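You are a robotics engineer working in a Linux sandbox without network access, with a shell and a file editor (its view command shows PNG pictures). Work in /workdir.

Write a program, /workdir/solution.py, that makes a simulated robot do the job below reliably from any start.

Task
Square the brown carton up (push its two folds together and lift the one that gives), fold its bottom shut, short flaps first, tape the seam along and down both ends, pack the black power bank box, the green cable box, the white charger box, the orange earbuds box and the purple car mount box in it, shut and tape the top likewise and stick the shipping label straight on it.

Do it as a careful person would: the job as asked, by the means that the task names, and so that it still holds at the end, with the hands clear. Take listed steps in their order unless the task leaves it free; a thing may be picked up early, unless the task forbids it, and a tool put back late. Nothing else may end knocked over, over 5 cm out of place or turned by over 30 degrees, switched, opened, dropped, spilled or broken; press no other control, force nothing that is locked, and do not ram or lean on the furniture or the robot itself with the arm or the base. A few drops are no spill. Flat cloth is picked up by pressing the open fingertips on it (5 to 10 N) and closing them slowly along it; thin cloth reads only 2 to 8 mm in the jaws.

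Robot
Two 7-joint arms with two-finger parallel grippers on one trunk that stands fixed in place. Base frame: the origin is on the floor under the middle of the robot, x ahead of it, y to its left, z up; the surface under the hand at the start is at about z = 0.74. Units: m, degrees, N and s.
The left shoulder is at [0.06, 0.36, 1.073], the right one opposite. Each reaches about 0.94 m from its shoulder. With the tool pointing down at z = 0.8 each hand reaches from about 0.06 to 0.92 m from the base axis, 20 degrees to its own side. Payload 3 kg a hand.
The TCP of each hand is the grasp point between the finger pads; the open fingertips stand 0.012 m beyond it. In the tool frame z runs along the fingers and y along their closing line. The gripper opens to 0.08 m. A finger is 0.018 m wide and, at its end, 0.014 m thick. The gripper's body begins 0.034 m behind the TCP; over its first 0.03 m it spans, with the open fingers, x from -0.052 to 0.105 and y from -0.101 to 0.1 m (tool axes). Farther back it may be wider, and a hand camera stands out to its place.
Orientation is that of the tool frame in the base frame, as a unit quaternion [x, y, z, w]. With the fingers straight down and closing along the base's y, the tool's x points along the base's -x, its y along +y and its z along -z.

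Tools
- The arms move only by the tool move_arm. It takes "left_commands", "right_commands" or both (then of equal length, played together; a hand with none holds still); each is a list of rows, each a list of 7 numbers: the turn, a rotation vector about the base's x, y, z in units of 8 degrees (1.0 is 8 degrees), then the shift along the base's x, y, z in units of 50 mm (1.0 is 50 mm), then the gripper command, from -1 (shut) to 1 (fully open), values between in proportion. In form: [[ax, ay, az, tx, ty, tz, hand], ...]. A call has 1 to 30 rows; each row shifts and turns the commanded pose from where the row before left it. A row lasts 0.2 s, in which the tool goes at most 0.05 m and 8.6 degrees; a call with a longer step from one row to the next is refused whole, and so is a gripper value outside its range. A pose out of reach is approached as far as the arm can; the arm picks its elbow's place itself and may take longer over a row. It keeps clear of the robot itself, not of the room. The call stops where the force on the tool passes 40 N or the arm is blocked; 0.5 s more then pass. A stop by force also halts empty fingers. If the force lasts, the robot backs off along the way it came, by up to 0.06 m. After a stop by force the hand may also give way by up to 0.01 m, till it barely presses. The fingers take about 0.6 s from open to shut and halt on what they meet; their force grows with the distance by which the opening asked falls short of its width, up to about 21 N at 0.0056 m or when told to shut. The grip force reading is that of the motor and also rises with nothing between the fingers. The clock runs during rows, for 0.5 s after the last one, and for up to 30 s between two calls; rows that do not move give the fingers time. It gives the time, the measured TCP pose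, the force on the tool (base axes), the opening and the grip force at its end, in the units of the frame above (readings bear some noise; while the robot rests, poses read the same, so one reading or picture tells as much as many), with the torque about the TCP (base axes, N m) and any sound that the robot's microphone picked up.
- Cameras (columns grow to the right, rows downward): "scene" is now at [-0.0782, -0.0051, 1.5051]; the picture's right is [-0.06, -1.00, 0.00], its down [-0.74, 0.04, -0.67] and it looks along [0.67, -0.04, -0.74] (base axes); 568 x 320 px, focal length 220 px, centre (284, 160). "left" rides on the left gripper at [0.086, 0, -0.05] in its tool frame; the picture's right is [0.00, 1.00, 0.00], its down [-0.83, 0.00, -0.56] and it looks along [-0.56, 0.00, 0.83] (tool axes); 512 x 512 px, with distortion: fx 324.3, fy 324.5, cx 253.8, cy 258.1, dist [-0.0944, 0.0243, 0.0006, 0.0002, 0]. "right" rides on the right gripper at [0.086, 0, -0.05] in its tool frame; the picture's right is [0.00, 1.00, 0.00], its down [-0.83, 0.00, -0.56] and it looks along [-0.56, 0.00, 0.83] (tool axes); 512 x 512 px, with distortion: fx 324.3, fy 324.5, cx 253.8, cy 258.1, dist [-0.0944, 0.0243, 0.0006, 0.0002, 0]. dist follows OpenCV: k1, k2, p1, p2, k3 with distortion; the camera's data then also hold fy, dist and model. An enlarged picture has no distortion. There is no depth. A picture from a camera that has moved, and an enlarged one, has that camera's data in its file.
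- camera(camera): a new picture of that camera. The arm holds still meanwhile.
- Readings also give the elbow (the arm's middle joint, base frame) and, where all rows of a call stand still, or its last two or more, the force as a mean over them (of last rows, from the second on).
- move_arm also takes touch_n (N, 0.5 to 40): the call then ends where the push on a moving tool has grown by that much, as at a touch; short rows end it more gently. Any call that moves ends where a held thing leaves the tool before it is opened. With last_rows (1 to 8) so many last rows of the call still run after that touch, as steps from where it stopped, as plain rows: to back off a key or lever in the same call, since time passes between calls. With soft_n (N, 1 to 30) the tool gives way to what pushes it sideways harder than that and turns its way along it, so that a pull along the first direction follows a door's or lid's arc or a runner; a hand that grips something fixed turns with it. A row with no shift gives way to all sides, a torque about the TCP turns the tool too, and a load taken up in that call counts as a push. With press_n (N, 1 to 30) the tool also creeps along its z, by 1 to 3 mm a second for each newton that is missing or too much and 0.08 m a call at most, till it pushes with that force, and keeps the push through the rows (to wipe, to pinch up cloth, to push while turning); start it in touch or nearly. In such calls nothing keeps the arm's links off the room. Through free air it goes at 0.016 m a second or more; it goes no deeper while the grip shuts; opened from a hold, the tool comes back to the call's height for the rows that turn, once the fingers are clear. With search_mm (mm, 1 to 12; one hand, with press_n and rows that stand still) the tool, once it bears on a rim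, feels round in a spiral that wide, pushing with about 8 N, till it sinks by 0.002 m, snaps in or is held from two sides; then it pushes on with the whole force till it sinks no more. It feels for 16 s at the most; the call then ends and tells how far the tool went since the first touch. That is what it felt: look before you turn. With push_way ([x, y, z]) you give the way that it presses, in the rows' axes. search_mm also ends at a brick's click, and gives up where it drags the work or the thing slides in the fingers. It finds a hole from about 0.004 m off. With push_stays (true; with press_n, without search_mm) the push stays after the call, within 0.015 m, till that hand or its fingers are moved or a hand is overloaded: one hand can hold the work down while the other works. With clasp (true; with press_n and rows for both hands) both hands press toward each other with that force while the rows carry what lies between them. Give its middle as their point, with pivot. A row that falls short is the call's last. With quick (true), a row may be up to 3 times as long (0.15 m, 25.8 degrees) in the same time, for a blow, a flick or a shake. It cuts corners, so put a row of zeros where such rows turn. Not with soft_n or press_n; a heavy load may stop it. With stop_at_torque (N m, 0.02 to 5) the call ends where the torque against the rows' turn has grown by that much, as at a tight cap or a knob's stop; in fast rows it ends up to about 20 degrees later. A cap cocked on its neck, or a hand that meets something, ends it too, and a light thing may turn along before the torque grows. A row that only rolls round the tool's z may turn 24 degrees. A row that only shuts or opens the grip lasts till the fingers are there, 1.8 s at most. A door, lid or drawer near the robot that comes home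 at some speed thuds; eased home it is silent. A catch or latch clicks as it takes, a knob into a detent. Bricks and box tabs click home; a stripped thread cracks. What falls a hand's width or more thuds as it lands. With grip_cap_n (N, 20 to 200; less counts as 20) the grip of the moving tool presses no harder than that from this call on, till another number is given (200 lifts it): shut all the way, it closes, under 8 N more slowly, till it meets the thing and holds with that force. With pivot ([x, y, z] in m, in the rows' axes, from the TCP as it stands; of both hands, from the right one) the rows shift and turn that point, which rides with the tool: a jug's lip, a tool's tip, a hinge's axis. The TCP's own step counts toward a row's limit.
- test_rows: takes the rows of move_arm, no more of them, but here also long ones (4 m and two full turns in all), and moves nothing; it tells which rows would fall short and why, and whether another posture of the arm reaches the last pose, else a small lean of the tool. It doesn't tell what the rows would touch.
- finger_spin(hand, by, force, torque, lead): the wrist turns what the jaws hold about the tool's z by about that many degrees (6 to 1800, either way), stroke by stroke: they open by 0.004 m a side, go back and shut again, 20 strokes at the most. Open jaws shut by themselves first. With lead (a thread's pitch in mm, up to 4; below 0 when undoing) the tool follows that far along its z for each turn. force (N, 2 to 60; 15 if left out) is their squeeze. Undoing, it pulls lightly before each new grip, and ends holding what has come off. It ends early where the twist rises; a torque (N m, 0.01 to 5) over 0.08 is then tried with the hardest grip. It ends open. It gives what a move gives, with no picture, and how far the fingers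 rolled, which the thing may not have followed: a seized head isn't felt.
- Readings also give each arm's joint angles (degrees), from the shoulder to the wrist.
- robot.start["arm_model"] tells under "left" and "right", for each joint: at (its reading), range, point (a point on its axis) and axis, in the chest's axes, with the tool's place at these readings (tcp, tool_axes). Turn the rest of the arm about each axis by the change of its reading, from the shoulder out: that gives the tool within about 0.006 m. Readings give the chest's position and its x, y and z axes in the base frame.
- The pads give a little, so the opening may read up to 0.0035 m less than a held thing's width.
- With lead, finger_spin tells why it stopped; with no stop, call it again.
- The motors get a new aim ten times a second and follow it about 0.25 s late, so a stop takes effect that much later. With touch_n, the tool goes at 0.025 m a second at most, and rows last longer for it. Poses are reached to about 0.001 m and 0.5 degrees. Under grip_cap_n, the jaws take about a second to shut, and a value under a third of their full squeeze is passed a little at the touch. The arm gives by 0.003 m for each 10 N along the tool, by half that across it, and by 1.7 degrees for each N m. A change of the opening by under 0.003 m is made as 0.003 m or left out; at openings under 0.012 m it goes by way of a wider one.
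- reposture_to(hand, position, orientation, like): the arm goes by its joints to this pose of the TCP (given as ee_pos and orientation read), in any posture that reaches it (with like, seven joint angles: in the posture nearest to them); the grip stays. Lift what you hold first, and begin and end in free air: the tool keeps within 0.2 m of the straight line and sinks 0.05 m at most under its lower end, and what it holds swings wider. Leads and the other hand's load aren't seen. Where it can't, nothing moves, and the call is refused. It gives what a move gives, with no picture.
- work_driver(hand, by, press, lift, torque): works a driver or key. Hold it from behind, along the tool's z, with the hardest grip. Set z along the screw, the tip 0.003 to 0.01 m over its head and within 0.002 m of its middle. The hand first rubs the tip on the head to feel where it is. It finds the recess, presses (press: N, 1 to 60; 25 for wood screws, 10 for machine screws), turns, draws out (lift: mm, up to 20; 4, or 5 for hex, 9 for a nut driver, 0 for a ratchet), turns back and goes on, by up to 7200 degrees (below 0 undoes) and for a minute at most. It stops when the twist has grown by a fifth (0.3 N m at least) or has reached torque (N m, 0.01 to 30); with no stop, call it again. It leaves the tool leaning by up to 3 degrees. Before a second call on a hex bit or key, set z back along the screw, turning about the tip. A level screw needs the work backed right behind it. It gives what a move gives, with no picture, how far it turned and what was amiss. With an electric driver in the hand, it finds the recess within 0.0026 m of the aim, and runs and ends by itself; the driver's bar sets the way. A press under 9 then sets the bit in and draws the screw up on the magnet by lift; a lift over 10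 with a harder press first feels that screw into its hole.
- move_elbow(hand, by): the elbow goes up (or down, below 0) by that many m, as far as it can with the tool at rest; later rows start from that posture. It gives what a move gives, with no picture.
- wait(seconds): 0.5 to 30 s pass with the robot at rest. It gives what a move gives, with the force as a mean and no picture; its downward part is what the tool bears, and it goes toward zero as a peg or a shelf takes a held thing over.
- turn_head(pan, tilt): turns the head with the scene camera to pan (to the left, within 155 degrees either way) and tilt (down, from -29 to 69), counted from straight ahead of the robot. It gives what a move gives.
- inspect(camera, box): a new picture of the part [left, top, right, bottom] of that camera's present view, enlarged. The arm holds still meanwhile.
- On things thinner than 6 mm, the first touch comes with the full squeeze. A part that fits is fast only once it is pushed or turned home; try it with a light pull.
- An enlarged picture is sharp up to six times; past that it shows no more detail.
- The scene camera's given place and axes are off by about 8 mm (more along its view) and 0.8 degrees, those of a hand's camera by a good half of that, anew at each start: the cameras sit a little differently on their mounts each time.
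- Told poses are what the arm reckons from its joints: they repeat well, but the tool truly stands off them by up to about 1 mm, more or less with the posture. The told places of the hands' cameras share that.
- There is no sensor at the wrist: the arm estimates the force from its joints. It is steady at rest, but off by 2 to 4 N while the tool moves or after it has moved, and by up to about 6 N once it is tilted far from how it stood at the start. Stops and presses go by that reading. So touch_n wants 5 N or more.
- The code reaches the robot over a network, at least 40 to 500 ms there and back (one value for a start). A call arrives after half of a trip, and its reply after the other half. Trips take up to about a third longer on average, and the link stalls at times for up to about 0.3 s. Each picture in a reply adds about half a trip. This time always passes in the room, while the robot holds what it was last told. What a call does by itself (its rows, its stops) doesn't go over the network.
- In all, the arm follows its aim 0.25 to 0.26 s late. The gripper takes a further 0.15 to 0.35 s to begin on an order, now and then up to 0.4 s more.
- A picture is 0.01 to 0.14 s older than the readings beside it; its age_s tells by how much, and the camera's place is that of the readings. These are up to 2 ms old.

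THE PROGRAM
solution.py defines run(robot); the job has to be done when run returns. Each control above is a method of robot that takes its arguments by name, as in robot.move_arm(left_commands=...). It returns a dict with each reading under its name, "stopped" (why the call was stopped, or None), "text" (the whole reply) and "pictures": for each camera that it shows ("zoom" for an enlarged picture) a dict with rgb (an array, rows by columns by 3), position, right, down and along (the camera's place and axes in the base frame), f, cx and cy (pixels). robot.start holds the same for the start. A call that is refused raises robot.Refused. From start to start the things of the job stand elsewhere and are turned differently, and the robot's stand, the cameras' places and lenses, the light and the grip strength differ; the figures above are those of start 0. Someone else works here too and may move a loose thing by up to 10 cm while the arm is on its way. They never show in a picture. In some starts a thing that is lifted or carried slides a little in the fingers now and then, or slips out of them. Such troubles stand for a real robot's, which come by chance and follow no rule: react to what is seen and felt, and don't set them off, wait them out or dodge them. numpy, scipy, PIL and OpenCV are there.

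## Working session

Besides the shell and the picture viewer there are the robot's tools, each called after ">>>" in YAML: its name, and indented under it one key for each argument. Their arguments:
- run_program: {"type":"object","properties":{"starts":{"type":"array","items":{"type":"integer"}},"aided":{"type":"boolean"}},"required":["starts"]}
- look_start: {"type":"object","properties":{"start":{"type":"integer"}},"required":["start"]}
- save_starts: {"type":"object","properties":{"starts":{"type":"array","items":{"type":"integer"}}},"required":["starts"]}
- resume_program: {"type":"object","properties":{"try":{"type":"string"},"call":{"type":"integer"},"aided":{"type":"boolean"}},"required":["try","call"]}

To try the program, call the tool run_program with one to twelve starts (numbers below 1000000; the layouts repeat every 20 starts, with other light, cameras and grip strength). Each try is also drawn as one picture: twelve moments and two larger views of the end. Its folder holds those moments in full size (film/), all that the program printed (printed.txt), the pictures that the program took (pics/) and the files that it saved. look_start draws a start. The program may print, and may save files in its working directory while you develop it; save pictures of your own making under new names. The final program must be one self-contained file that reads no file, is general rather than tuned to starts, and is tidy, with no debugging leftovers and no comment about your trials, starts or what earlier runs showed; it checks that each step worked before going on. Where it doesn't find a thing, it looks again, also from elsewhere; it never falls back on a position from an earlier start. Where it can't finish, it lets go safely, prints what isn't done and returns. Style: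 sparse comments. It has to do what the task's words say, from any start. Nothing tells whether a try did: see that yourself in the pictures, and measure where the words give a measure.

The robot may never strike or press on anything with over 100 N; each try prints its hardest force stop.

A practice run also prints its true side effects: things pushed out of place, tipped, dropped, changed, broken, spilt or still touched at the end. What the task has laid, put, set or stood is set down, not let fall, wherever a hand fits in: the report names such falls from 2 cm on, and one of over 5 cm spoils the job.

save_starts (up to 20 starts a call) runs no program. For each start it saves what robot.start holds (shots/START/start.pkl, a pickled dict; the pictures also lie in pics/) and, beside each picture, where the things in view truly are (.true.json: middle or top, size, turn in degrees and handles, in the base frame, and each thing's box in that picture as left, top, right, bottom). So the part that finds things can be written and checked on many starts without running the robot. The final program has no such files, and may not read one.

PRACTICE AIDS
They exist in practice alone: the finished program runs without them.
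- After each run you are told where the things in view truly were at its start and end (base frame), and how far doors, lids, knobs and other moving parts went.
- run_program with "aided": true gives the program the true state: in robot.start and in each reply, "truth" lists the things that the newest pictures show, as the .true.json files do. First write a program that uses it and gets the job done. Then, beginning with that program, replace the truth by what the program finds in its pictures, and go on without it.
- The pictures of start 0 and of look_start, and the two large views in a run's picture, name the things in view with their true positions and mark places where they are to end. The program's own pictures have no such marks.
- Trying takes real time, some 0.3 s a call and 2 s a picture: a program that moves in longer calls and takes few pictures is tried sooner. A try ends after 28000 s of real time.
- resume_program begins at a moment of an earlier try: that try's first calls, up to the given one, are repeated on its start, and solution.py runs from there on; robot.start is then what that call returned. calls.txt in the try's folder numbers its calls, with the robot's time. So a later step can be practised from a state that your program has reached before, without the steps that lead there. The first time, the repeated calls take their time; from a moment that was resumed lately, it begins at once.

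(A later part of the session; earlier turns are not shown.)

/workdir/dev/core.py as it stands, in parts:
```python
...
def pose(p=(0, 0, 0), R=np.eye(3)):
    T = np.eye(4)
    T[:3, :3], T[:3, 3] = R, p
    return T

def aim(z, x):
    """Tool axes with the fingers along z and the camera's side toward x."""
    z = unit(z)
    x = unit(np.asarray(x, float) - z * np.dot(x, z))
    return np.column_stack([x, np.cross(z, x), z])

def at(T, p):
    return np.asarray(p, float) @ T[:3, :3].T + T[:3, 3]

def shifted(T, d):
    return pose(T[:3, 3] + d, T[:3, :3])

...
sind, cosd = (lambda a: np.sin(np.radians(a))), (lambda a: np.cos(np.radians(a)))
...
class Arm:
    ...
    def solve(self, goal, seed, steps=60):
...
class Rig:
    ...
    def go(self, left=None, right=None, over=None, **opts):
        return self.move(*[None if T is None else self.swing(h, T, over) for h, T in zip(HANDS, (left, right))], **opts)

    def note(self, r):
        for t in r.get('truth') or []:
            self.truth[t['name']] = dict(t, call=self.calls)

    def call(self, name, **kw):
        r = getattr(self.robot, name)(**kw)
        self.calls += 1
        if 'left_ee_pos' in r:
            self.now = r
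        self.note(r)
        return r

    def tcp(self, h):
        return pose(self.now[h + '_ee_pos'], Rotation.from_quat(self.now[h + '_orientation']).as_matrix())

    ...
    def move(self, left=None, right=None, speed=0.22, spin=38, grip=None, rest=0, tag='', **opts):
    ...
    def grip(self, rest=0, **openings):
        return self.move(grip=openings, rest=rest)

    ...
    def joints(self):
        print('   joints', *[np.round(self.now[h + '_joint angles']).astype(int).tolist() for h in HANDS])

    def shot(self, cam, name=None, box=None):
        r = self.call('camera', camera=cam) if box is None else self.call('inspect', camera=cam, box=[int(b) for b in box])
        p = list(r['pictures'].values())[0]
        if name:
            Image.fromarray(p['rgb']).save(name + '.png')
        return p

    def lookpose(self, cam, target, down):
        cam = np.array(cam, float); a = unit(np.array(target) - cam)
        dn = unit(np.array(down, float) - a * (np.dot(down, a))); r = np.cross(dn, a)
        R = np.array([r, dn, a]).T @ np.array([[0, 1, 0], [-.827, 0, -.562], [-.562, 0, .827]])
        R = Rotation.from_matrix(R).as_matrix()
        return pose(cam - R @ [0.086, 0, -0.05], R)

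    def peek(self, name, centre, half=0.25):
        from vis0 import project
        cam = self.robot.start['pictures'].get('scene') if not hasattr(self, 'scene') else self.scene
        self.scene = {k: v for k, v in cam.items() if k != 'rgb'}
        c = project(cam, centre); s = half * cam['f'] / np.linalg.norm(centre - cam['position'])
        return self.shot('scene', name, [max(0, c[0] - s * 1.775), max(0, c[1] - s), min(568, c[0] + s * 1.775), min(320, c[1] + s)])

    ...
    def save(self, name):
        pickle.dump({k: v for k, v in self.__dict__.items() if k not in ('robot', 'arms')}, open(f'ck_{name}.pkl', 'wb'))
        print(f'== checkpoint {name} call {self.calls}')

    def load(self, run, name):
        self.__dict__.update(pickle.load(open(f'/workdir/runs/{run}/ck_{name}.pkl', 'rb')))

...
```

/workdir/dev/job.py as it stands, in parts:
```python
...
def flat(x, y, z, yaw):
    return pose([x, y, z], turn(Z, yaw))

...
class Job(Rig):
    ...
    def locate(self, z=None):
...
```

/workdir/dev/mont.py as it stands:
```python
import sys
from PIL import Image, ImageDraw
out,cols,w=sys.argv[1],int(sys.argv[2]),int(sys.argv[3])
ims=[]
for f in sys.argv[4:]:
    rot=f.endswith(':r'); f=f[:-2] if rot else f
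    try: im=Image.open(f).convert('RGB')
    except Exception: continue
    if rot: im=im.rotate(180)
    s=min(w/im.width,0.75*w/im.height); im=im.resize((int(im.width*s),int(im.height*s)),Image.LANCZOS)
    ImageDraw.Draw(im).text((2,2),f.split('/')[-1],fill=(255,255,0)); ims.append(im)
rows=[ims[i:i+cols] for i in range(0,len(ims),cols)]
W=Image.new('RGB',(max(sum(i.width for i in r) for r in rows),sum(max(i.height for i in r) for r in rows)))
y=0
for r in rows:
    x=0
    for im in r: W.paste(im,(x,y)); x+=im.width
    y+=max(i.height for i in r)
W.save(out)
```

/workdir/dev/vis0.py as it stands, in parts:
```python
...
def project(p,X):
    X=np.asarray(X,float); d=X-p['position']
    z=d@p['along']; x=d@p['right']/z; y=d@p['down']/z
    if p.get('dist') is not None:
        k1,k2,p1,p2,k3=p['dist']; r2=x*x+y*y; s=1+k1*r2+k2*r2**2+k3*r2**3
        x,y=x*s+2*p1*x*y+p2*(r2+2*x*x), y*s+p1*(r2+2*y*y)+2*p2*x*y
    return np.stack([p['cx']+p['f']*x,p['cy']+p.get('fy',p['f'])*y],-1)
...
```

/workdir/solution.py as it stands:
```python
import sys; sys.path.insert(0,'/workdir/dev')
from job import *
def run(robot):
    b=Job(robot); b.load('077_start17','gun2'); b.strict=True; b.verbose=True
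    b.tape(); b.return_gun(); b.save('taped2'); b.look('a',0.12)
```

```bash
cd /workdir; head -24 runs/078_start17/printed.txt | cut -c1-240
```

```text
#263 [0.14, -0.054, 45.0] F[0.1, -1.3, -2.6] M0.17 g22.0  
   joints [-5, 13, 57, 147, -24, 28, 60] [18, 41, -8, 116, 126, 90, 67]
#264 [0.1238, -0.054, 45.0, 1.0, 0.0] F[1.7, -1.7, -2.6] M0.06 g22.0  
#265 [0.1238, -0.054, 45.0, 3.0, 2.5] F[2.1, -1.2, -2.2] M-0.25 g22.0   true [0.1214, 0.0013, -0.0511] tw0.4 dr-12.1 u-0.0328
#267 [0.1238, -0.052, 45.0, 4.0, -2.5] F[4.5, 1.0, -1.5] M-0.33 g22.0 rip  true [0.1221, 0.0013, -0.049] tw1.2 dr-12.2 u-0.0335
#269 [0.1238, -0.015, 40.0, 5.0, 0.0] F[5.4, -1.5, -3.4] M-0.31 g22.4 rip, rip  true [0.1226, 0.0038, -0.0138] tw2.6 dr-11.6 u-0.0339
#271 [0.1238, 0.0025, 25.0, 5.5, 0.0] F[3.5, -0.7, -0.1] M-0.03 g22.6 rip  true [0.118, 0.0042, 0.0037] tw3.2 dr-11.5 u-0.0340
#273 [0.1209, 0.0096, -18.0, 6.0, 0.0] F[5.2, -1.6, -0.2] M-0.66 g23.0   true [0.117, 0.0058, 0.007] tw3.8 dr-10.8 u-0.0338
#275 [0.1138, 0.0115, -20.0, 5.0, 0.0] F[6.3, -2.2, 3.8] M-0.6 g23.2   true [0.1149, 0.0061, 0.0098] tw4.3 dr-10.8 u-0.0342
#277 [0.05, 0.0115, 0.0, 5.0, 0.0] F[-0.1, -0.2, 1.5] M0.33 g22.0 rip  true [0.0337, 0.0122, 0.0167] tw0.4 dr-9.1 u-0.0355
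#279 [0.058, 0.0245, 5.0, 0.0, 0.0] F[-2.0, -1.0, -0.8] M0.34 g22.0   true [0.0593, 0.01, 0.0231] tw0.2 dr-8.8 u-0.0355
== checkpoint top call 280
#281 t578  | l [0.309, -0.005, 0.864] e[0, -2, 0] 1d F[-0.9, -0.1, -0.4] g60.0/0 
#282 t580  | l [0.308, -0.004, 0.858] e[-1, 0, 0] 0d F[0.1, 0.1, 1.3] g60.0/0 
#283 t581  | l [0.308, -0.004, 0.857] e[0, -1, 3] 0d F[-4.4, 3.5, 11.1] g60.2/0 
#284 t586  | l [0.485, 0.068, 0.857] e[0, -2, 3] 0d F[-3.8, -1.4, 8.8] g60.0/0 | r [0.661, 0.067, 1.039] e[-1, 0, 0] 1d F[-1.4, -0.5, -1.3] g22.0/21 
#285 t588  | l [0.486, 0.2, 0.894] e[0, 0, 0] 0d F[0.0, -1.7, 1.0] g60.0/0 
#286 t593  | l [0.525, 0.205, 0.898] e[0, 0, -1] 0d F[0.5, 0.3, -0.1] g69.9/0 
   carton  [ [0.546, 0.148, 0.792] y0.0 t90] [i [0.546, 0.072, 0.748] y0.0 tNone] Btf=90 ltf=90 Bw=93 ftf=90 lw=87 rw=87 rbf=90 rtf=90
   flaps {'right': 90.2, 'left': 89.8} moved [-0.009  0.002] 0.0 True
#288 t594  | l [0.546, 0.137, 0.878] e[0, 0, -1] 0d F[1.0, 0.9, 0.6] g69.9/0 
#289 t596  | l [0.546, 0.137, 0.861] e[0, 0, -1] 0d F[1.8, 0.2, 1.9] g69.9/0 
#290 t597  | l [0.546, 0.137, 0.86] e[0, 0, 2] 0d F[-1.5, 0.5, 8.9] g69.9/0 
#291 t599  | l [0.546, 0.137, 0.859] e[0, 0, 3] 0d F[-2.8, 0.5, 13.1] g69.9/0 
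```

View /workdir/runs/078_start17/a.png

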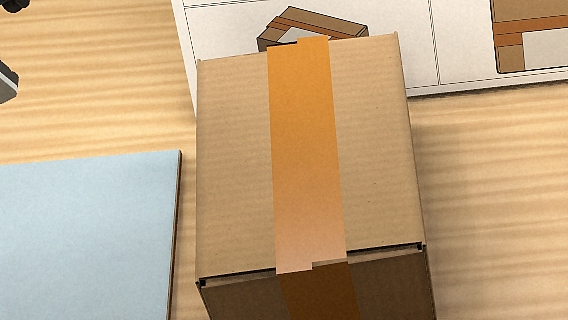

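```bash
cd /workdir
python - <<'E'
import json,glob
for s in range(20):
    o={}
    for f in glob.glob(f'shots/{s}/pics/*.true.json'):
        d=json.load(open(f))
        d=d if isinstance(d,list) else d.get('things',d)
        for t in d:
            if 'label' in t['name']: o[t['name']]=t
    print(s,[(n[:8],t.get('centre'),t.get('yaw')) for n,t in o.items()])
print(o)
E
ls runs/*/ | grep -i -E "label|feed" | head; grep -l -i "feeder" runs/*/solution.py | head
```

```text
0 [('shipping', [0.578, -0.502, 0.815], -92.0)]
1 [('shipping', [0.554, -0.502, 0.815], -86.0)]
2 [('shipping', [0.624, -0.395, 0.815], -90.0)]
3 [('shipping', [0.598, -0.551, 0.815], -96.0)]
4 [('shipping', [0.674, -0.395, 0.815], -90.0)]
5 [('shipping', [0.508, -0.497, 0.815], -89.0)]
6 [('shipping', [0.693, -0.403, 0.815], -85.0)]
7 [('shipping', [0.623, -0.502, 0.815], -92.0)]
8 [('shipping', [0.574, -0.495, 0.815], -90.0), ('label fe', [0.6, -0.495, 0.777], -90.0)]
9 [('shipping', [0.557, -0.355, 0.815], -83.0)]
10 [('shipping', [0.519, -0.503, 0.815], -92.0)]
11 [('shipping', [0.624, -0.445, 0.815], -90.0)]
12 [('shipping', [0.569, -0.451, 0.815], -86.0)]
13 [('shipping', [0.484, -0.496, 0.815], -92.0)]
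14 [('shipping', [0.562, -0.358, 0.815], -82.0)]
15 [('shipping', [0.624, -0.345, 0.815], -90.0)]
16 [('shipping', [0.474, -0.495, 0.815], -90.0)]
17 [('shipping', [0.479, -0.507, 0.815], -83.0)]
18 [('shipping', [0.674, -0.495, 0.815], -90.0)]
19 [('shipping', [0.5, -0.502, 0.815], -88.0)]
{'shipping label': {'name': 'shipping label', 'centre': [0.5, -0.502, 0.815], 'size': [0.076, 0.114, 0.0], 'yaw': -88.0, 'tilt': 0, 'foot_top_z': [0.814, 0.816]}}
feed.png
```

```bash
cd /workdir; cat > solution.py <<'E'
import sys; sys.path.insert(0,'/workdir/dev')
from job import *
def run(robot):
    b=Job(robot); b.load('078_start17','taped2'); b.strict=True; b.verbose=True
    b.locate(); K=b.K
    c=np.array([0.479,-0.507,0.815])
    b.go(b.lookpose(at(K,[-0.28,0.12,0.06]),at(K,[-0.11,0,-0.04]),-Z), b.lookpose(c+[-0.02,0.17,0.05],c,-Z),over=1.0)
    b.shot('right','side'); b.shot('left','near')
    b.go(b.lookpose(at(K,[0.17,0.2,0.1]),at(K,[0.11,0,-0.04]),-Z), b.lookpose(c+[-0.1,0.0,0.17],c,-Z),over=1.02)
    b.shot('right','above'); b.shot('left','far')
E
```

```text
(no output)
```

>>> resume_program:
  try: "078_start17"
  call: 321
  aided: true

```text
start 17: the program crashed; ended at 663 s after 4 calls; force stops 0; side effects: none; picture: runs/079_start17/film.png
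truly, at the start (base frame, m): brown carton middle [0.401, 0.025, 0.742], turned -65.0 degrees; black power bank box middle [0.397, 0.256, 0.762], turned -94.0 degrees; brown carton inside top [0.361, 0.006, 0.818], turned -65.0 degrees; green cable box middle [0.485, 0.363, 0.76], turned -94.0 degrees; white charger box middle [0.515, 0.252, 0.765], turned -92.0 degrees; orange earbuds box middle [0.6, 0.359, 0.763], turned -92.0 degrees; purple car mount box middle [0.612, 0.249, 0.765], turned -90.0 degrees; shipping label middle [0.479, -0.507, 0.815], turned -83.0 degrees; leaflet middle [0.79, -0.035, 0.873], turned -90.0 degrees; picking mat middle [0.498, 0.307, 0.744], turned -92.0 degrees; brown carton back top flap middle [0.545, -0.073, 0.751], turned to 0.0 degrees (shut 90.0, open 0.0); brown carton left top flap middle [0.463, 0.093, 0.748], turned to 0.0 degrees (shut 90.0, open 0.0); brown carton back wall middle [0.465, -0.111, 0.751], turned to 178.0 degrees (shut 90.0, open 0.0); red tape gun middle [0.499, -0.308, 0.769], turned 12.0 degrees; brown carton front top flap middle [0.481, 0.063, 0.742], turned to 0.0 degrees (shut 90.0, open 0.0); brown carton left wall middle [0.386, 0.057, 0.748], turned to 2.0 degrees (shut 90.0, open 0.0)
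truly, at the end (base frame, m): brown carton middle [0.547, 0.148, 0.792], turned 0.0 degrees; shipping label middle [0.479, -0.507, 0.815], turned -83.0 degrees; brown carton left top flap middle [0.477, 0.073, 0.839], turned to 89.7 degrees (shut 90.0, open 0.0); brown carton left wall middle [0.439, 0.071, 0.792], turned to 87.4 degrees (shut 90.0, open 0.0); label feeder middle [0.505, -0.504, 0.777], turned -83.0 degrees; brown carton front top flap middle [0.547, 0.11, 0.843], turned to 89.8 degrees (shut 90.0, open 0.0); red tape gun middle [0.501, -0.265, 0.769], turned 12.0 degrees; brown carton back top flap middle [0.554, 0.033, 0.843], turned to 89.9 degrees (shut 90.0, open 0.0); picking mat middle [0.498, 0.307, 0.744], turned -92.0 degrees; brown carton front bottom flap middle [0.547, 0.11, 0.742], turned to 90.0 degrees (shut 90.0, open 0.0); brown carton right top flap middle [0.624, 0.071, 0.839], turned to 89.7 degrees (shut 90.0, open 0.0); brown carton back wall middle [0.554, -0.005, 0.792], turned to 92.6 degrees (shut 90.0, open 0.0); brown carton right wall middle [0.662, 0.073, 0.792], turned to 87.4 degrees (shut 90.0, open 0.0)
truly, parts that move: brown carton back top flap turns from 90 (shut) to 0 (open) degrees: 0 at the start, 0 to 90.3 on the way, 89.9 at the end; brown carton left top flap turns from 90 (shut) to 0 (open) degrees: 0 at the start, 0 to 90 on the way, 89.7 at the end; brown carton back wall turns from 90 (shut) to 0 (open) degrees: 178 at the start, 92.6 to 178 on the way, 92.6 at the end; brown carton front top flap turns from 90 (shut) to 0 (open) degrees: 0 at the start, 0 to 89.8 on the way, 89.8 at the end; brown carton left wall turns from 90 (shut) to 0 (open) degrees: 2 at the start, 2 to 87.4 on the way, 87.4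 at the end; brown carton front bottom flap turns from 90 (shut) to 0 (open) degrees: 90 at the start, 90 to 90 on the way, 90 at the end; brown carton right top flap turns from 90 (shut) to 0 (open) degrees: 89.7 at the start, 89.7 to 90 on the way, 89.7 at the end; brown carton right wall turns from 90 (shut) to 0 (open) degrees: 87.4 at the start, 87.4 to 87.4 on the way, 87.4 at the end
   carton  [ [0.547, 0.148, 0.792] y0.0 t90] Btf=90 ltf=90 Bw=93 ftf=90 lw=87 Bbf=90 fbf=90 rw=87 rtf=90
   flaps {'right': 89.9, 'left': 89.8} moved [0.001 0.   ] 0.0 False
#325 t663  | l [0.356, 0.169, 0.999] e[38, 13, 174] 28d F[1.7, -3.9, 3.1] g69.9/0 | r [0.467, -0.395, 1.0] e[-1, 15, 201] 15d F[-5.1, 2.3, -0.6] g50.0/0 {'left hand out of reach, approached as far as the arm can': 'row 29 (row 29: joint 4 at its end (1 is at the shoulder); short by 0.01 m and 7.0 degrees'}
   joints [-104, 75, 69, 174, 90, 44, -38] [21, 16, 5, 135, -68, 110, -23]
Traceback (most recent call last):
  File "solution.py", line 7, in run
    b.go(b.lookpose(at(K,[-0.28,0.12,0.06]),at(K,[-0.11,0,-0.04]),-Z), b.lookpose(c+[-0.02,0.17,0.05],c,-Z),over=1.0)
    ~~~~^^^^^^^^^^^^^^^^^^^^^^^^^^^^^^^^^^^^^^^^^^^^^^^^^^^^^^^^^^^^^^^^^^^^^^^^^^^^^^^^^^^^^^^^^^^^^^^^^^^^^^^^^^^^^
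  File "/workdir/dev/core.py", line 115, in go
    return self.move(*[None if T is None else self.swing(h, T, over) for h, T in zip(HANDS, (left, right))], **opts)
           ~~~~~~~~~^^^^^^^^^^^^^^^^^^^^^^^^^^^^^^^^^^^^^^^^^^^^^^^^^^^^^^^^^^^^^^^^^^^^^^^^^^^^^^^^^^^^^^^^^^^^^^^^
  File "/workdir/dev/core.py", line 173, in move
    raise Stuck(r[short[0]])
core.Stuck: row 29 (row 29: joint 4 at its end (1 is at the shoulder); short by 0.01 m and 7.0 degrees)
```

```bash
cd /workdir; cat > solution.py <<'E'
import sys; sys.path.insert(0,'/workdir/dev')
from job import *
def run(robot):
    b=Job(robot); b.load('078_start17','taped2'); b.strict=True; b.verbose=True
    K=b.K
    b.peek('near',at(K,[-0.11,0,-0.04]),0.09)
    c=np.array([0.479,-0.507,0.815])
    b.go(None, b.lookpose(c+[-0.07,0.0,0.19],c,-Z),over=1.02)
    b.shot('right','above')
    b.go(b.lookpose(at(K, [0.16, 0.17, 0.16]), at(K, [0.06, 0, -0.03]), -Z), b.lookpose(c+[-0.02,-0.2,0.1],c,Z),over=1.02)
    b.shot('right','side'); b.shot('left','far')
E
```

```text
(no output)
```

>>> resume_program:
  try: "078_start17"
  call: 321
  aided: true

```text
start 17: the program ran to its end; ended at 676 s after 8 calls; force stops 0; side effects: none; picture: runs/080_start17/film.png
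truly, at the start (base frame, m): brown carton middle [0.401, 0.025, 0.742], turned -65.0 degrees; black power bank box middle [0.397, 0.256, 0.762], turned -94.0 degrees; brown carton inside top [0.361, 0.006, 0.818], turned -65.0 degrees; green cable box middle [0.485, 0.363, 0.76], turned -94.0 degrees; white charger box middle [0.515, 0.252, 0.765], turned -92.0 degrees; orange earbuds box middle [0.6, 0.359, 0.763], turned -92.0 degrees; purple car mount box middle [0.612, 0.249, 0.765], turned -90.0 degrees; shipping label middle [0.479, -0.507, 0.815], turned -83.0 degrees; leaflet middle [0.79, -0.035, 0.873], turned -90.0 degrees; picking mat middle [0.498, 0.307, 0.744], turned -92.0 degrees; brown carton back top flap middle [0.545, -0.073, 0.751], turned to 0.0 degrees (shut 90.0, open 0.0); brown carton left top flap middle [0.463, 0.093, 0.748], turned to 0.0 degrees (shut 90.0, open 0.0); brown carton back wall middle [0.465, -0.111, 0.751], turned to 178.0 degrees (shut 90.0, open 0.0); red tape gun middle [0.499, -0.308, 0.769], turned 12.0 degrees; brown carton front top flap middle [0.481, 0.063, 0.742], turned to 0.0 degrees (shut 90.0, open 0.0); brown carton left wall middle [0.386, 0.057, 0.748], turned to 2.0 degrees (shut 90.0, open 0.0)
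truly, at the end (base frame, m): brown carton middle [0.547, 0.148, 0.792], turned 0.0 degrees; shipping label middle [0.479, -0.507, 0.815], turned -83.0 degrees; brown carton right top flap middle [0.624, 0.071, 0.839], turned to 89.7 degrees (shut 90.0, open 0.0); label feeder middle [0.505, -0.504, 0.777], turned -83.0 degrees; brown carton right wall middle [0.662, 0.073, 0.792], turned to 87.4 degrees (shut 90.0, open 0.0); brown carton front top flap middle [0.547, 0.11, 0.843], turned to 89.8 degrees (shut 90.0, open 0.0); brown carton back top flap middle [0.554, 0.033, 0.843], turned to 89.9 degrees (shut 90.0, open 0.0); brown carton left top flap middle [0.477, 0.073, 0.839], turned to 89.7 degrees (shut 90.0, open 0.0); picking mat middle [0.498, 0.307, 0.744], turned -92.0 degrees; leaflet middle [0.79, -0.035, 0.873], turned -90.0 degrees; brown carton back bottom flap middle [0.554, 0.033, 0.742], turned to 90.0 degrees (shut 90.0, open 0.0); brown carton back wall middle [0.554, -0.005, 0.792], turned to 92.6 degrees (shut 90.0, open 0.0); brown carton left wall middle [0.439, 0.071, 0.792], turned to 87.4 degrees (shut 90.0, open 0.0); blue polishing cloth middle [0.759, 0.474, 0.758], its own corners [[0.699, 0.547, 0.749], [0.737, 0.465, 0.741], [0.746, 0.419, 0.744], [0.812, 0.554, 0.741]], 26% lying open; purple t-shirt middle [0.818, -0.618, 0.784], its own corners (two of the hem, then the upper outer ends) [[0.912, -0.61, 0.743], [0.808, -0.637, 0.742], [0.899, -0.489, 0.752], [0.887, -0.677, 0.741]], the middle of its top edge [0.708, -0.586, 0.744], 12% lying open; red tape gun middle [0.501, -0.265, 0.769], turned 12.0 degrees
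truly, parts that move: brown carton back top flap turns from 90 (shut) to 0 (open) degrees: 0 at the start, 0 to 89.9 on the way, 89.9 at the end; brown carton left top flap turns from 90 (shut) to 0 (open) degrees: 0 at the start, 0 to 89.7 on the way, 89.7 at the end; brown carton back wall turns from 90 (shut) to 0 (open) degrees: 178 at the start, 92.6 to 178 on the way, 92.6 at the end; brown carton front top flap turns from 90 (shut) to 0 (open) degrees: 0 at the start, 0 to 89.8 on the way, 89.8 at the end; brown carton left wall turns from 90 (shut) to 0 (open) degrees: 2 at the start, 2 to 87.4 on the way, 87.4 at the end; brown carton right top flap turns from 90 (shut) to 0 (open) degrees: 89.7 at the start, 89.7 to 89.7 on the way, 89.7 at the end; brown carton front bottom flap turns from 90 (shut) to 0 (open) degrees: 90 at the start, 90 to 90 on the way, 90 at the end; brown carton right wall turns from 90 (shut) to 0 (open) degrees: 87.4 at the start, 87.4 to 87.4 on the way, 87.4 at the end
#324 t665  | r [0.4, -0.507, 0.906] e[0, 0, 0] 0d F[-2.0, -0.4, 4.4] g50.0/0 
#327 t675  | l [0.69, 0.211, 0.91] e[2, -1, 0] 0d F[2.0, -2.3, 3.3] g69.9/0 | r [0.468, -0.608, 0.914] e[-1, 0, 1] 0d F[0.4, 0.4, 2.7] g50.0/0
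```

```bash
cd /workdir; rm -f tmp/m.png; python dev/mont.py tmp/m.png 2 640 runs/080_start17/near.png runs/080_start17/above.png runs/080_start17/side.png runs/080_start17/far.png
```

```text
(no output)
```

View /workdir/tmp/m.png

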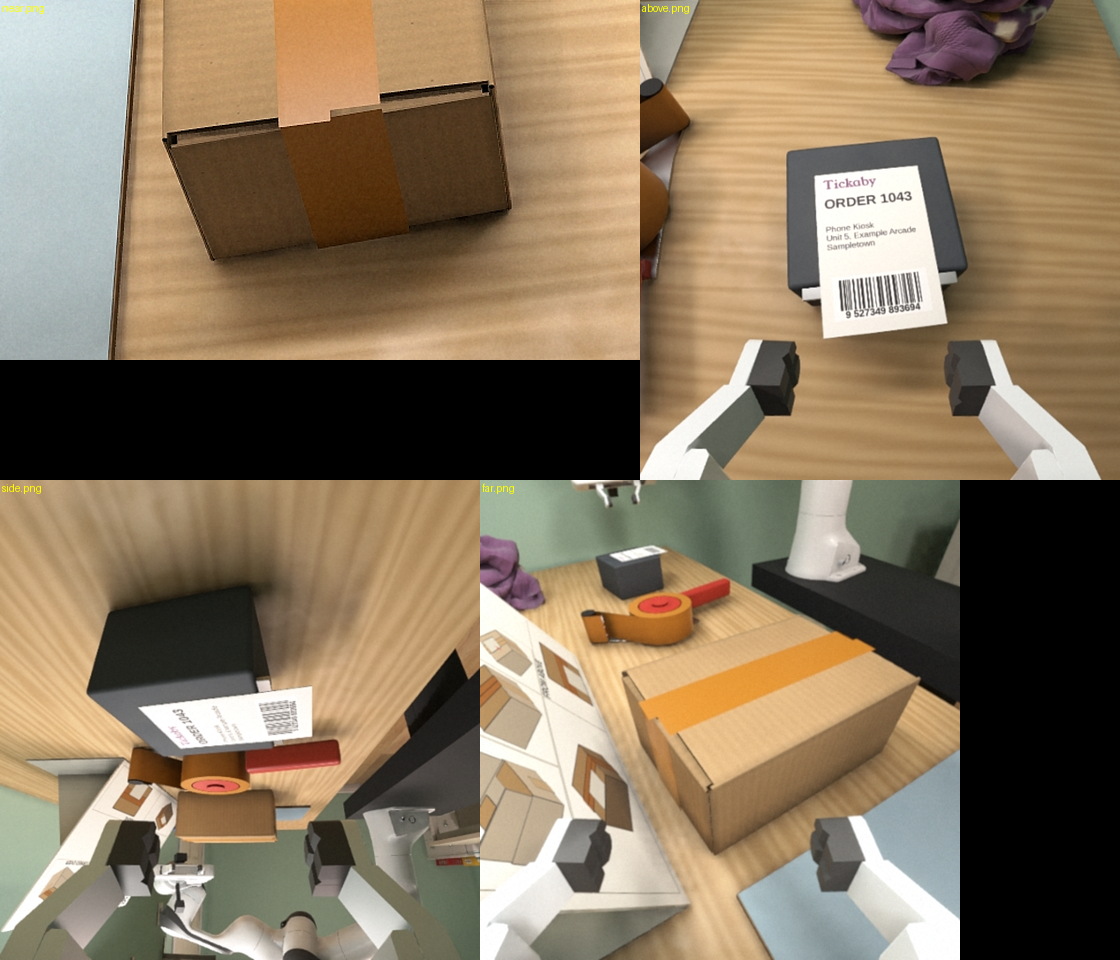

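```bash
cd /workdir; cat > solution.py <<'E'
import sys; sys.path.insert(0,'/workdir/dev')
from job import *
def run(robot):
    b=Job(robot); b.load('078_start17','taped2'); b.strict=True; b.verbose=True
    K=b.K
    L=flat(0.479,-0.507,0.815,7)
    def pinch(F,x,z,p=40): return F@pose([x,0,z],aim([cosd(p),0,-sind(p)],-Y))
    def lab():
        t=b.truth['shipping label']; print('  label',{k:v for k,v in t.items() if k not in('name','box')})
    def see(n):
        c=b.tcp('right')[:3,3]+[0.03,0,0]
        p=b.shot('left'); u=project(p,c); s=90*0.3/np.linalg.norm(c-p['position'])
        b.shot('left',n,[u[0]-s,u[1]-s,u[0]+s,u[1]+s]); lab()
    b.go(b.lookpose([0.42,-0.12,0.95],[0.45,-0.5,0.82],-Z),pinch(L,-0.09,0.006),over=1.02,grip=dict(right=0.04)); b.joints()
    b.move(None,pinch(L,-0.05,0.006),speed=0.05,rest=2); see('a')
    b.grip(right=0,rest=4); see('b'); b.save('pinched')
    b.move(None,pinch(L,-0.05,0.03),speed=0.03,rest=2); see('c')
    b.move(None,pinch(L,-0.03,0.07),speed=0.04,rest=2); see('d')
    b.move(None,pinch(L,-0.03,0.15),speed=0.05,rest=2); see('e'); b.shot('right','f')
    b.save('lifted')
E
```

```text
(no output)
```

>>> resume_program:
  try: "078_start17"
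  call: 321
  aided: true

```text
start 17: the program crashed; ended at 664 s after 2 calls; force stops 0; side effects: none; picture: runs/081_start17/film.png
truly, at the start (base frame, m): brown carton middle [0.401, 0.025, 0.742], turned -65.0 degrees; black power bank box middle [0.397, 0.256, 0.762], turned -94.0 degrees; brown carton inside top [0.361, 0.006, 0.818], turned -65.0 degrees; green cable box middle [0.485, 0.363, 0.76], turned -94.0 degrees; white charger box middle [0.515, 0.252, 0.765], turned -92.0 degrees; orange earbuds box middle [0.6, 0.359, 0.763], turned -92.0 degrees; purple car mount box middle [0.612, 0.249, 0.765], turned -90.0 degrees; shipping label middle [0.479, -0.507, 0.815], turned -83.0 degrees; leaflet middle [0.79, -0.035, 0.873], turned -90.0 degrees; picking mat middle [0.498, 0.307, 0.744], turned -92.0 degrees; brown carton back top flap middle [0.545, -0.073, 0.751], turned to 0.0 degrees (shut 90.0, open 0.0); brown carton left top flap middle [0.463, 0.093, 0.748], turned to 0.0 degrees (shut 90.0, open 0.0); brown carton back wall middle [0.465, -0.111, 0.751], turned to 178.0 degrees (shut 90.0, open 0.0); red tape gun middle [0.499, -0.308, 0.769], turned 12.0 degrees; brown carton front top flap middle [0.481, 0.063, 0.742], turned to 0.0 degrees (shut 90.0, open 0.0); brown carton left wall middle [0.386, 0.057, 0.748], turned to 2.0 degrees (shut 90.0, open 0.0)
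truly, at the end (base frame, m): brown carton middle [0.547, 0.148, 0.792], turned 0.0 degrees; shipping label middle [0.479, -0.507, 0.815], turned -83.0 degrees; brown carton back top flap middle [0.554, 0.033, 0.843], turned to 89.9 degrees (shut 90.0, open 0.0); label feeder middle [0.505, -0.504, 0.777], turned -83.0 degrees; brown carton left top flap middle [0.477, 0.073, 0.839], turned to 89.7 degrees (shut 90.0, open 0.0); brown carton back wall middle [0.554, -0.005, 0.792], turned to 92.6 degrees (shut 90.0, open 0.0); red tape gun middle [0.501, -0.265, 0.769], turned 12.0 degrees; brown carton left wall middle [0.439, 0.071, 0.792], turned to 87.4 degrees (shut 90.0, open 0.0); brown carton front top flap middle [0.547, 0.11, 0.843], turned to 89.8 degrees (shut 90.0, open 0.0); brown carton right top flap middle [0.624, 0.071, 0.839], turned to 89.7 degrees (shut 90.0, open 0.0); brown carton back bottom flap middle [0.554, 0.033, 0.742], turned to 90.0 degrees (shut 90.0, open 0.0); brown carton right wall middle [0.662, 0.073, 0.792], turned to 87.4 degrees (shut 90.0, open 0.0); brown carton front bottom flap middle [0.547, 0.11, 0.742], turned to 90.0 degrees (shut 90.0, open 0.0); leaflet middle [0.79, -0.035, 0.873], turned -90.0 degrees
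truly, parts that move: brown carton back top flap turns from 90 (shut) to 0 (open) degrees: 0 at the start, 0 to 89.9 on the way, 89.9 at the end; brown carton left top flap turns from 90 (shut) to 0 (open) degrees: 0 at the start, 0 to 89.7 on the way, 89.7 at the end; brown carton back wall turns from 90 (shut) to 0 (open) degrees: 178 at the start, 92.6 to 178 on the way, 92.6 at the end; brown carton front top flap turns from 90 (shut) to 0 (open) degrees: 0 at the start, 0 to 89.8 on the way, 89.8 at the end; brown carton left wall turns from 90 (shut) to 0 (open) degrees: 2 at the start, 2 to 87.4 on the way, 87.4 at the end; brown carton right top flap turns from 90 (shut) to 0 (open) degrees: 89.7 at the start, 89.7 to 89.7 on the way, 89.7 at the end; brown carton front bottom flap turns from 90 (shut) to 0 (open) degrees: 90 at the start, 90 to 90 on the way, 90 at the end; brown carton right wall turns from 90 (shut) to 0 (open) degrees: 87.4 at the start, 87.4 to 87.4 on the way, 87.4 at the end
#323 t664  | l [0.447, -0.12, 1.019] e[21, 70, 139] 27d F[2.9, -3.3, 3.6] g69.9/0 | r [0.406, -0.472, 1.02] e[16, 46, 199] 54d F[0.5, 1.3, 4.1] g40.1/0 {'right hand out of reach, approached as far as the arm can': 'row 3 (row 3: joint 7 at its end (1 is at the shoulder); short by 0.007 m and 7.0 degrees)'}
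   joints [-32, 61, 75, 126, 92, 43, -14] [-94, -63, 54, 164, 88, 95, 118]
Traceback (most recent call last):
  File "solution.py", line 14, in run
    b.go(b.lookpose([0.42,-0.12,0.95],[0.45,-0.5,0.82],-Z),pinch(L,-0.09,0.006),over=1.02,grip=dict(right=0.04)); b.joints()
    ~~~~^^^^^^^^^^^^^^^^^^^^^^^^^^^^^^^^^^^^^^^^^^^^^^^^^^^^^^^^^^^^^^^^^^^^^^^^^^^^^^^^^^^^^^^^^^^^^^^^^^^^^^^^
  File "/workdir/dev/core.py", line 115, in go
    return self.move(*[None if T is None else self.swing(h, T, over) for h, T in zip(HANDS, (left, right))], **opts)
           ~~~~~~~~~^^^^^^^^^^^^^^^^^^^^^^^^^^^^^^^^^^^^^^^^^^^^^^^^^^^^^^^^^^^^^^^^^^^^^^^^^^^^^^^^^^^^^^^^^^^^^^^^
  File "/workdir/dev/core.py", line 173, in move
    raise Stuck(r[short[0]])
core.Stuck: row 3 (row 3: joint 7 at its end (1 is at the shoulder); short by 0.007 m and 7.0 degrees)
```

```bash
cd /workdir; rm -f tmp/m.png; python dev/mont.py tmp/m.png 3 420 runs/081_start17/[a-f].png
```

```text
Traceback (most recent call last):
  File "/workdir/dev/mont.py", line 13, in <module>
    W=Image.new('RGB',(max(sum(i.width for i in r) for r in rows),sum(max(i.height for i in r) for r in rows)))
                       ~~~^^^^^^^^^^^^^^^^^^^^^^^^^^^^^^^^^^^^^^^
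ValueError: max() iterable argument is empty
```

View /workdir/tmp/m.png

```text
The path /workdir/tmp/m.png does not exist. Please provide a valid path.
```

```bash
cd /workdir; cat > tmp/kin6.py <<'E'
import sys; sys.path.insert(0,'/workdir/dev')
from job import *
s=pickle.load(open('/workdir/shots/0/start.pkl','rb'))
chest = pose(s['chest position'], np.array(s['chest axes']).T)
arm=Arm(s['arm_model']['right'],chest)
print(s['arm_model']['right'])
rng=np.random.default_rng(0)
def best(T):
    out=[]
    for k in range(10):
        seed=[rng.uniform(-60,60),rng.uniform(-40,60),rng.uniform(-60,60),130,rng.uniform(-90,90),rng.uniform(20,120),rng.uniform(-150,100)]
        q,m=arm.solve(T,seed)
        if m<0.003: out.append((np.min(np.r_[q-arm.range[:,0],arm.range[:,1]-q]),np.round(q).astype(int).tolist()))
    return max(out) if out else None
for (x,y) in [(.42,-.5),(.5,-.355),(.62,-.5)]:
  for p in (35,50,60):
    for az in (0,30):
      for cam in (-1,1):
        T=flat(x,y,0.82,az)@pose(R=aim([cosd(p),0,-sind(p)],cam*Y))
        print(x,y,p,az,cam,best(T))
E
python tmp/kin6.py
```

```text
{'at': [22.65, -3.44, 6.84, 120.45, 0.46, 62.95, 29.28], 'range': [[-164.0, 164.0], [-99.0, 99.0], [-164.0, 164.0], [6.0, 174.0], [-164.0, 164.0], [-33.0, 179.0], [-209.0, 119.0]], 'point': [[0.06, -0.36, 0.0], [0.06, -0.36, 0.0], [0.0425, -0.3673, 0.3154], [0.1142, -0.3268, 0.3203], [0.445, -0.1407, 0.2193], [0.445, -0.1407, 0.2193], [0.5217, -0.0976, 0.1123]], 'axis': [[0.0, 0.0, 1.0], [-0.3851, 0.9229, 0.0], [-0.0554, -0.0231, 0.9982], [-0.492, 0.8706, -0.0071], [0.777, 0.4354, -0.4546], [-0.4888, 0.8724, -0.0001], [0.0001, 0.0, -1.0]], 'slides': [False, False, False, False, False, False, False], 'tcp': [0.5218, -0.0976, 0.0123], 'tool_axes': [[-1.0, 0.0003, -0.0001], [0.0003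, 1.0, 0.0], [0.0001, 0.0, -1.0]]}
0.42 -0.5 35 0 -1 None
0.42 -0.5 35 0 1 (np.float64(11.894995638412894), [-25, 8, -3, 162, 148, 47, -83])
0.42 -0.5 35 30 -1 (np.float64(14.393472633456057), [-31, 11, -5, 157, 105, 52, 105])
0.42 -0.5 35 30 1 (np.float64(17.386573452919578), [-31, 11, -6, 157, 105, 52, -75])
0.42 -0.5 50 0 -1 (np.float64(16.16893395197428), [47, -74, -116, 158, -140, 33, -43])
0.42 -0.5 50 0 1 (np.float64(18.46353995429547), [-20, 7, -2, 156, 145, 25, -75])
0.42 -0.5 50 30 -1 (np.float64(3.476741364868488), [-25, 8, -2, 156, 102, 34, 116])
0.42 -0.5 50 30 1 (np.float64(18.334695516749832), [-25, 8, -2, 156, 102, 34, -64])
0.42 -0.5 60 0 -1 (np.float64(12.164996663750344), [-99, 30, 58, 148, -152, 6, 12])
0.42 -0.5 60 0 1 (np.float64(22.760063546135314), [-15, 9, -2, 151, 137, 13, -62])
0.42 -0.5 60 30 -1 (np.float64(11.190074129399306), [76, -34, -105, 163, 42, -8, -198])
0.42 -0.5 60 30 1 (np.float64(19.14247223444434), [-21, 8, 0, 155, 95, 23, -53])
0.5 -0.355 35 0 -1 None
0.5 -0.355 35 0 1 None
0.5 -0.355 35 30 -1 (np.float64(17.979208868881514), [-13, 14, 6, 152, 135, 43, 101])
0.5 -0.355 35 30 1 (np.float64(21.951688451886895), [-12, 14, 5, 152, 135, 43, -79])
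0.5 -0.355 50 0 -1 None
0.5 -0.355 50 0 1 None
0.5 -0.355 50 30 -1 (np.float64(7.613711842488399), [71, -91, -115, 151, -127, 41, -69])
0.5 -0.355 50 30 1 (np.float64(27.14412571455904), [-6, 13, 6, 147, 130, 23, -67])
0.5 -0.355 60 0 -1 (np.float64(12.91779483107885), [-36, 19, 28, 140, -151, 7, 50])
0.5 -0.355 60 0 1 (np.float64(8.320860363494518), [-28, 18, 23, 139, -156, 6, -123])
0.5 -0.355 60 30 -1 (np.float64(33.41473318937318), [-70, 36, 50, 139, -131, 2, -20])
0.5 -0.355 60 30 1 (np.float64(29.689688451903947), [-2, 14, 7, 144, 117, 12, -51])
0.62 -0.5 35 0 -1 (np.float64(8.766679386718153), [-17, 27, 2, 128, 155, 30, 102])
0.62 -0.5 35 0 1 (np.float64(9.214609491923738), [-13, 26, -2, 128, 155, 31, -76])
0.62 -0.5 35 30 -1 None
0.62 -0.5 35 30 1 (np.float64(47.357134694858104), [-22, 28, 1, 127, 109, 42, -61])
0.62 -0.5 50 0 -1 (np.float64(17.090648123090006), [-66, 44, 44, 118, -147, 7, 16])
0.62 -0.5 50 0 1 (np.float64(26.97571403925329), [-5, 28, -5, 121, 137, 12, -54])
0.62 -0.5 50 30 -1 (np.float64(28.002483717446317), [106, -47, -124, 134, 24, -5, -179])
0.62 -0.5 50 30 1 (np.float64(49.02468049122308), [-18, 27, 3, 125, 94, 27, -43])
0.62 -0.5 60 0 -1 (np.float64(28.44704730637453), [-45, 35, 19, 119, -107, -5, -14])
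0.62 -0.5 60 0 1 (np.float64(35.88725370557499), [-8, 29, 1, 122, 103, 3, -19])
0.62 -0.5 60 30 -1 (np.float64(5.694091137395901), [-18, 27, 6, 125, 74, 19, -203])
0.62 -0.5 60 30 1 (np.float64(48.67914351233637), [-17, 27, 4, 125, 75, 19, -24])
```

```bash
cd /workdir; python - <<'E'
s=open('dev/core.py').read()
s=s.replace("""    def note(self, r):""","""    def repose(self, h, T, like):
        q, miss = self.arms[h].solve(T, like)
        self.call('reposture_to', hand=h, position=T[:3, 3].tolist(), orientation=Rotation.from_matrix(T[:3, :3]).as_quat().tolist(), like=q.tolist())
        self.cmd[h] = T
        print(f"#{self.calls} t{self.now['time']:.0f} repose", np.round(q).astype(int).tolist(), round(miss, 4), np.round(self.tcp(h)[:3, 3] - T[:3, 3], 4), self.now['stopped']); self.joints()

    def note(self, r):""")
open('dev/core.py','w').write(s)
E
cat > solution.py <<'E'
import sys; sys.path.insert(0,'/workdir/dev')
from job import *
def run(robot):
    b=Job(robot); b.load('078_start17','taped2'); b.strict=True; b.verbose=True
    K=b.K; b.joints()
    L=flat(0.479,-0.507,0.815,7)
    def pinch(F,y,z,p=35): return F@pose([-0.05,y,z],aim([0,cosd(p),-sind(p)],-X))
    def lab():
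        t=b.truth['shipping label']; print('  label',{k:v for k,v in t.items() if k not in('name','box')})
    def see(n):
        c=b.tcp('right')[:3,3]+[0.03,0.02,0]
        p=b.shot('left'); u=project(p,c); s=90*0.3/np.linalg.norm(c-p['position'])
        b.shot('left',n,[u[0]-s,u[1]-s,u[0]+s,u[1]+s]); lab()
    b.go(b.lookpose([0.42,-0.12,0.95],[0.45,-0.5,0.82],-Z),over=1.02)
    b.move(None,shifted(b.cmd['right'],[0,-0.2,0.1]),grip=dict(right=0.04))
    b.repose('right',pinch(L,-0.08,0.12),[-40,20,0,140,90,90,0])
    b.move(None,pinch(L,-0.08,0.005)); b.joints()
    b.move(None,pinch(L,-0.031,0.005),speed=0.05,rest=2); see('a')
    b.grip(right=0,rest=4); see('b'); b.save('pinched')
    b.move(None,pinch(L,-0.031,0.03),speed=0.03,rest=2); see('c')
    b.move(None,pinch(L,-0.031,0.07),speed=0.04,rest=2); see('d')
    b.move(None,pinch(L,-0.031,0.15),speed=0.05,rest=2); see('e'); b.shot('right','f')
    b.save('lifted')
E
```

```text
(no output)
```

>>> resume_program:
  try: "078_start17"
  call: 321
  aided: true

```text
start 17: the program crashed; ended at 663 s after 2 calls; force stops 1, the hardest at 40 N; side effects: none; picture: runs/082_start17/film.png
truly, at the start (base frame, m): brown carton middle [0.401, 0.025, 0.742], turned -65.0 degrees; black power bank box middle [0.397, 0.256, 0.762], turned -94.0 degrees; brown carton inside top [0.361, 0.006, 0.818], turned -65.0 degrees; green cable box middle [0.485, 0.363, 0.76], turned -94.0 degrees; white charger box middle [0.515, 0.252, 0.765], turned -92.0 degrees; orange earbuds box middle [0.6, 0.359, 0.763], turned -92.0 degrees; purple car mount box middle [0.612, 0.249, 0.765], turned -90.0 degrees; shipping label middle [0.479, -0.507, 0.815], turned -83.0 degrees; leaflet middle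 [0.79, -0.035, 0.873], turned -90.0 degrees; picking mat middle [0.498, 0.307, 0.744], turned -92.0 degrees; brown carton back top flap middle [0.545, -0.073, 0.751], turned to 0.0 degrees (shut 90.0, open 0.0); brown carton left top flap middle [0.463, 0.093, 0.748], turned to 0.0 degrees (shut 90.0, open 0.0); brown carton back wall middle [0.465, -0.111, 0.751], turned to 178.0 degrees (shut 90.0, open 0.0); red tape gun middle [0.499, -0.308, 0.769], turned 12.0 degrees; brown carton front top flap middle [0.481, 0.063, 0.742], turned to 0.0 degrees (shut 90.0, open 0.0); brown carton left wall middle [0.386, 0.057, 0.748], turned to 2.0 degrees (shut 90.0, open 0.0)
truly, at the end (base frame, m): brown carton middle [0.547, 0.148, 0.792], turned 0.0 degrees; shipping label middle [0.479, -0.507, 0.815], turned -83.0 degrees; red tape gun middle [0.501, -0.265, 0.769], turned 12.0 degrees; label feeder middle [0.505, -0.504, 0.777], turned -83.0 degrees; brown carton back top flap middle [0.554, 0.033, 0.843], turned to 89.9 degrees (shut 90.0, open 0.0); brown carton back wall middle [0.554, -0.005, 0.792], turned to 92.6 degrees (shut 90.0, open 0.0); brown carton left top flap middle [0.477, 0.073, 0.839], turned to 89.7 degrees (shut 90.0, open 0.0); brown carton left wall middle [0.439, 0.071, 0.792], turned to 87.4 degrees (shut 90.0, open 0.0); brown carton front top flap middle [0.547, 0.11, 0.843], turned to 89.8 degrees (shut 90.0, open 0.0); brown carton back bottom flap middle [0.554, 0.033, 0.742], turned to 90.0 degrees (shut 90.0, open 0.0); brown carton right top flap middle [0.624, 0.071, 0.839], turned to 89.7 degrees (shut 90.0, open 0.0); brown carton right wall middle [0.662, 0.073, 0.792], turned to 87.4 degrees (shut 90.0, open 0.0); leaflet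 middle [0.79, -0.035, 0.873], turned -90.0 degrees; brown carton front bottom flap middle [0.547, 0.11, 0.742], turned to 90.0 degrees (shut 90.0, open 0.0)
truly, parts that move: brown carton back top flap turns from 90 (shut) to 0 (open) degrees: 0 at the start, 0 to 89.9 on the way, 89.9 at the end; brown carton left top flap turns from 90 (shut) to 0 (open) degrees: 0 at the start, 0 to 89.7 on the way, 89.7 at the end; brown carton back wall turns from 90 (shut) to 0 (open) degrees: 178 at the start, 92.6 to 178 on the way, 92.6 at the end; brown carton front top flap turns from 90 (shut) to 0 (open) degrees: 0 at the start, 0 to 89.8 on the way, 89.8 at the end; brown carton left wall turns from 90 (shut) to 0 (open) degrees: 2 at the start, 2 to 87.4 on the way, 87.4 at the end; brown carton right top flap turns from 90 (shut) to 0 (open) degrees: 89.7 at the start, 89.7 to 89.7 on the way, 89.7 at the end; brown carton front bottom flap turns from 90 (shut) to 0 (open) degrees: 90 at the start, 90 to 90 on the way, 90 at the end; brown carton right wall turns from 90 (shut) to 0 (open) degrees: 87.4 at the start, 87.4 to 87.4 on the way, 87.4 at the end
   joints [-86, 18, 95, 138, 11, 40, -90] [12, -3, -2, 155, 0, 25, -2]
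#323 t663  | l [0.427, -0.193, 0.995] e[2, -3, 115] 1d F[2.7, -4.1, 3.7] g69.9/0 {'stopped': 'stopped in row 3 (right hand): the force on the tool passed its limit at 40 N (the reading'}
   joints [-21, 71, 74, 120, 113, 40, -13] [11, -3, -2, 155, -2, 25, 0]
Traceback (most recent call last):
  File "solution.py", line 14, in run
    b.go(b.lookpose([0.42,-0.12,0.95],[0.45,-0.5,0.82],-Z),over=1.02)
    ~~~~^^^^^^^^^^^^^^^^^^^^^^^^^^^^^^^^^^^^^^^^^^^^^^^^^^^^^^^^^^^^^
  File "/workdir/dev/core.py", line 115, in go
    return self.move(*[None if T is None else self.swing(h, T, over) for h, T in zip(HANDS, (left, right))], **opts)
           ~~~~~~~~~^^^^^^^^^^^^^^^^^^^^^^^^^^^^^^^^^^^^^^^^^^^^^^^^^^^^^^^^^^^^^^^^^^^^^^^^^^^^^^^^^^^^^^^^^^^^^^^^
  File "/workdir/dev/core.py", line 182, in move
    raise Stuck(r['stopped'])
core.Stuck: stopped in row 3 (right hand): the force on the tool passed its limit at 40 N (the readings are from after the stop) (hand on the other arm); the commanded pose is now the measured one
```

```bash
cd /workdir; rm -f tmp/m.png; python dev/mont.py tmp/m.png 3 420 runs/082_start17/[a-f].png
```

```text
Traceback (most recent call last):
  File "/workdir/dev/mont.py", line 13, in <module>
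    W=Image.new('RGB',(max(sum(i.width for i in r) for r in rows),sum(max(i.height for i in r) for r in rows)))
                       ~~~^^^^^^^^^^^^^^^^^^^^^^^^^^^^^^^^^^^^^^^
ValueError: max() iterable argument is empty
```

View /workdir/tmp/m.png

```text
The path /workdir/tmp/m.png does not exist. Please provide a valid path.
```

```bash
cd /workdir; python - <<'E'
s=open('solution.py').read()
l="    b.go(b.lookpose([0.42,-0.12,0.95],[0.45,-0.5,0.82],-Z),over=1.02)\n"
s=s.replace(l,'')
s=s.replace("    b.move(None,pinch(L,-0.031,0.005),speed","    b.go(b.lookpose([0.40,-0.15,0.93],[0.45,-0.5,0.82],-Z),over=1.02)\n    b.move(None,pinch(L,-0.031,0.005),speed")
open('solution.py','w').write(s)
E
```

```text
(no output)
```

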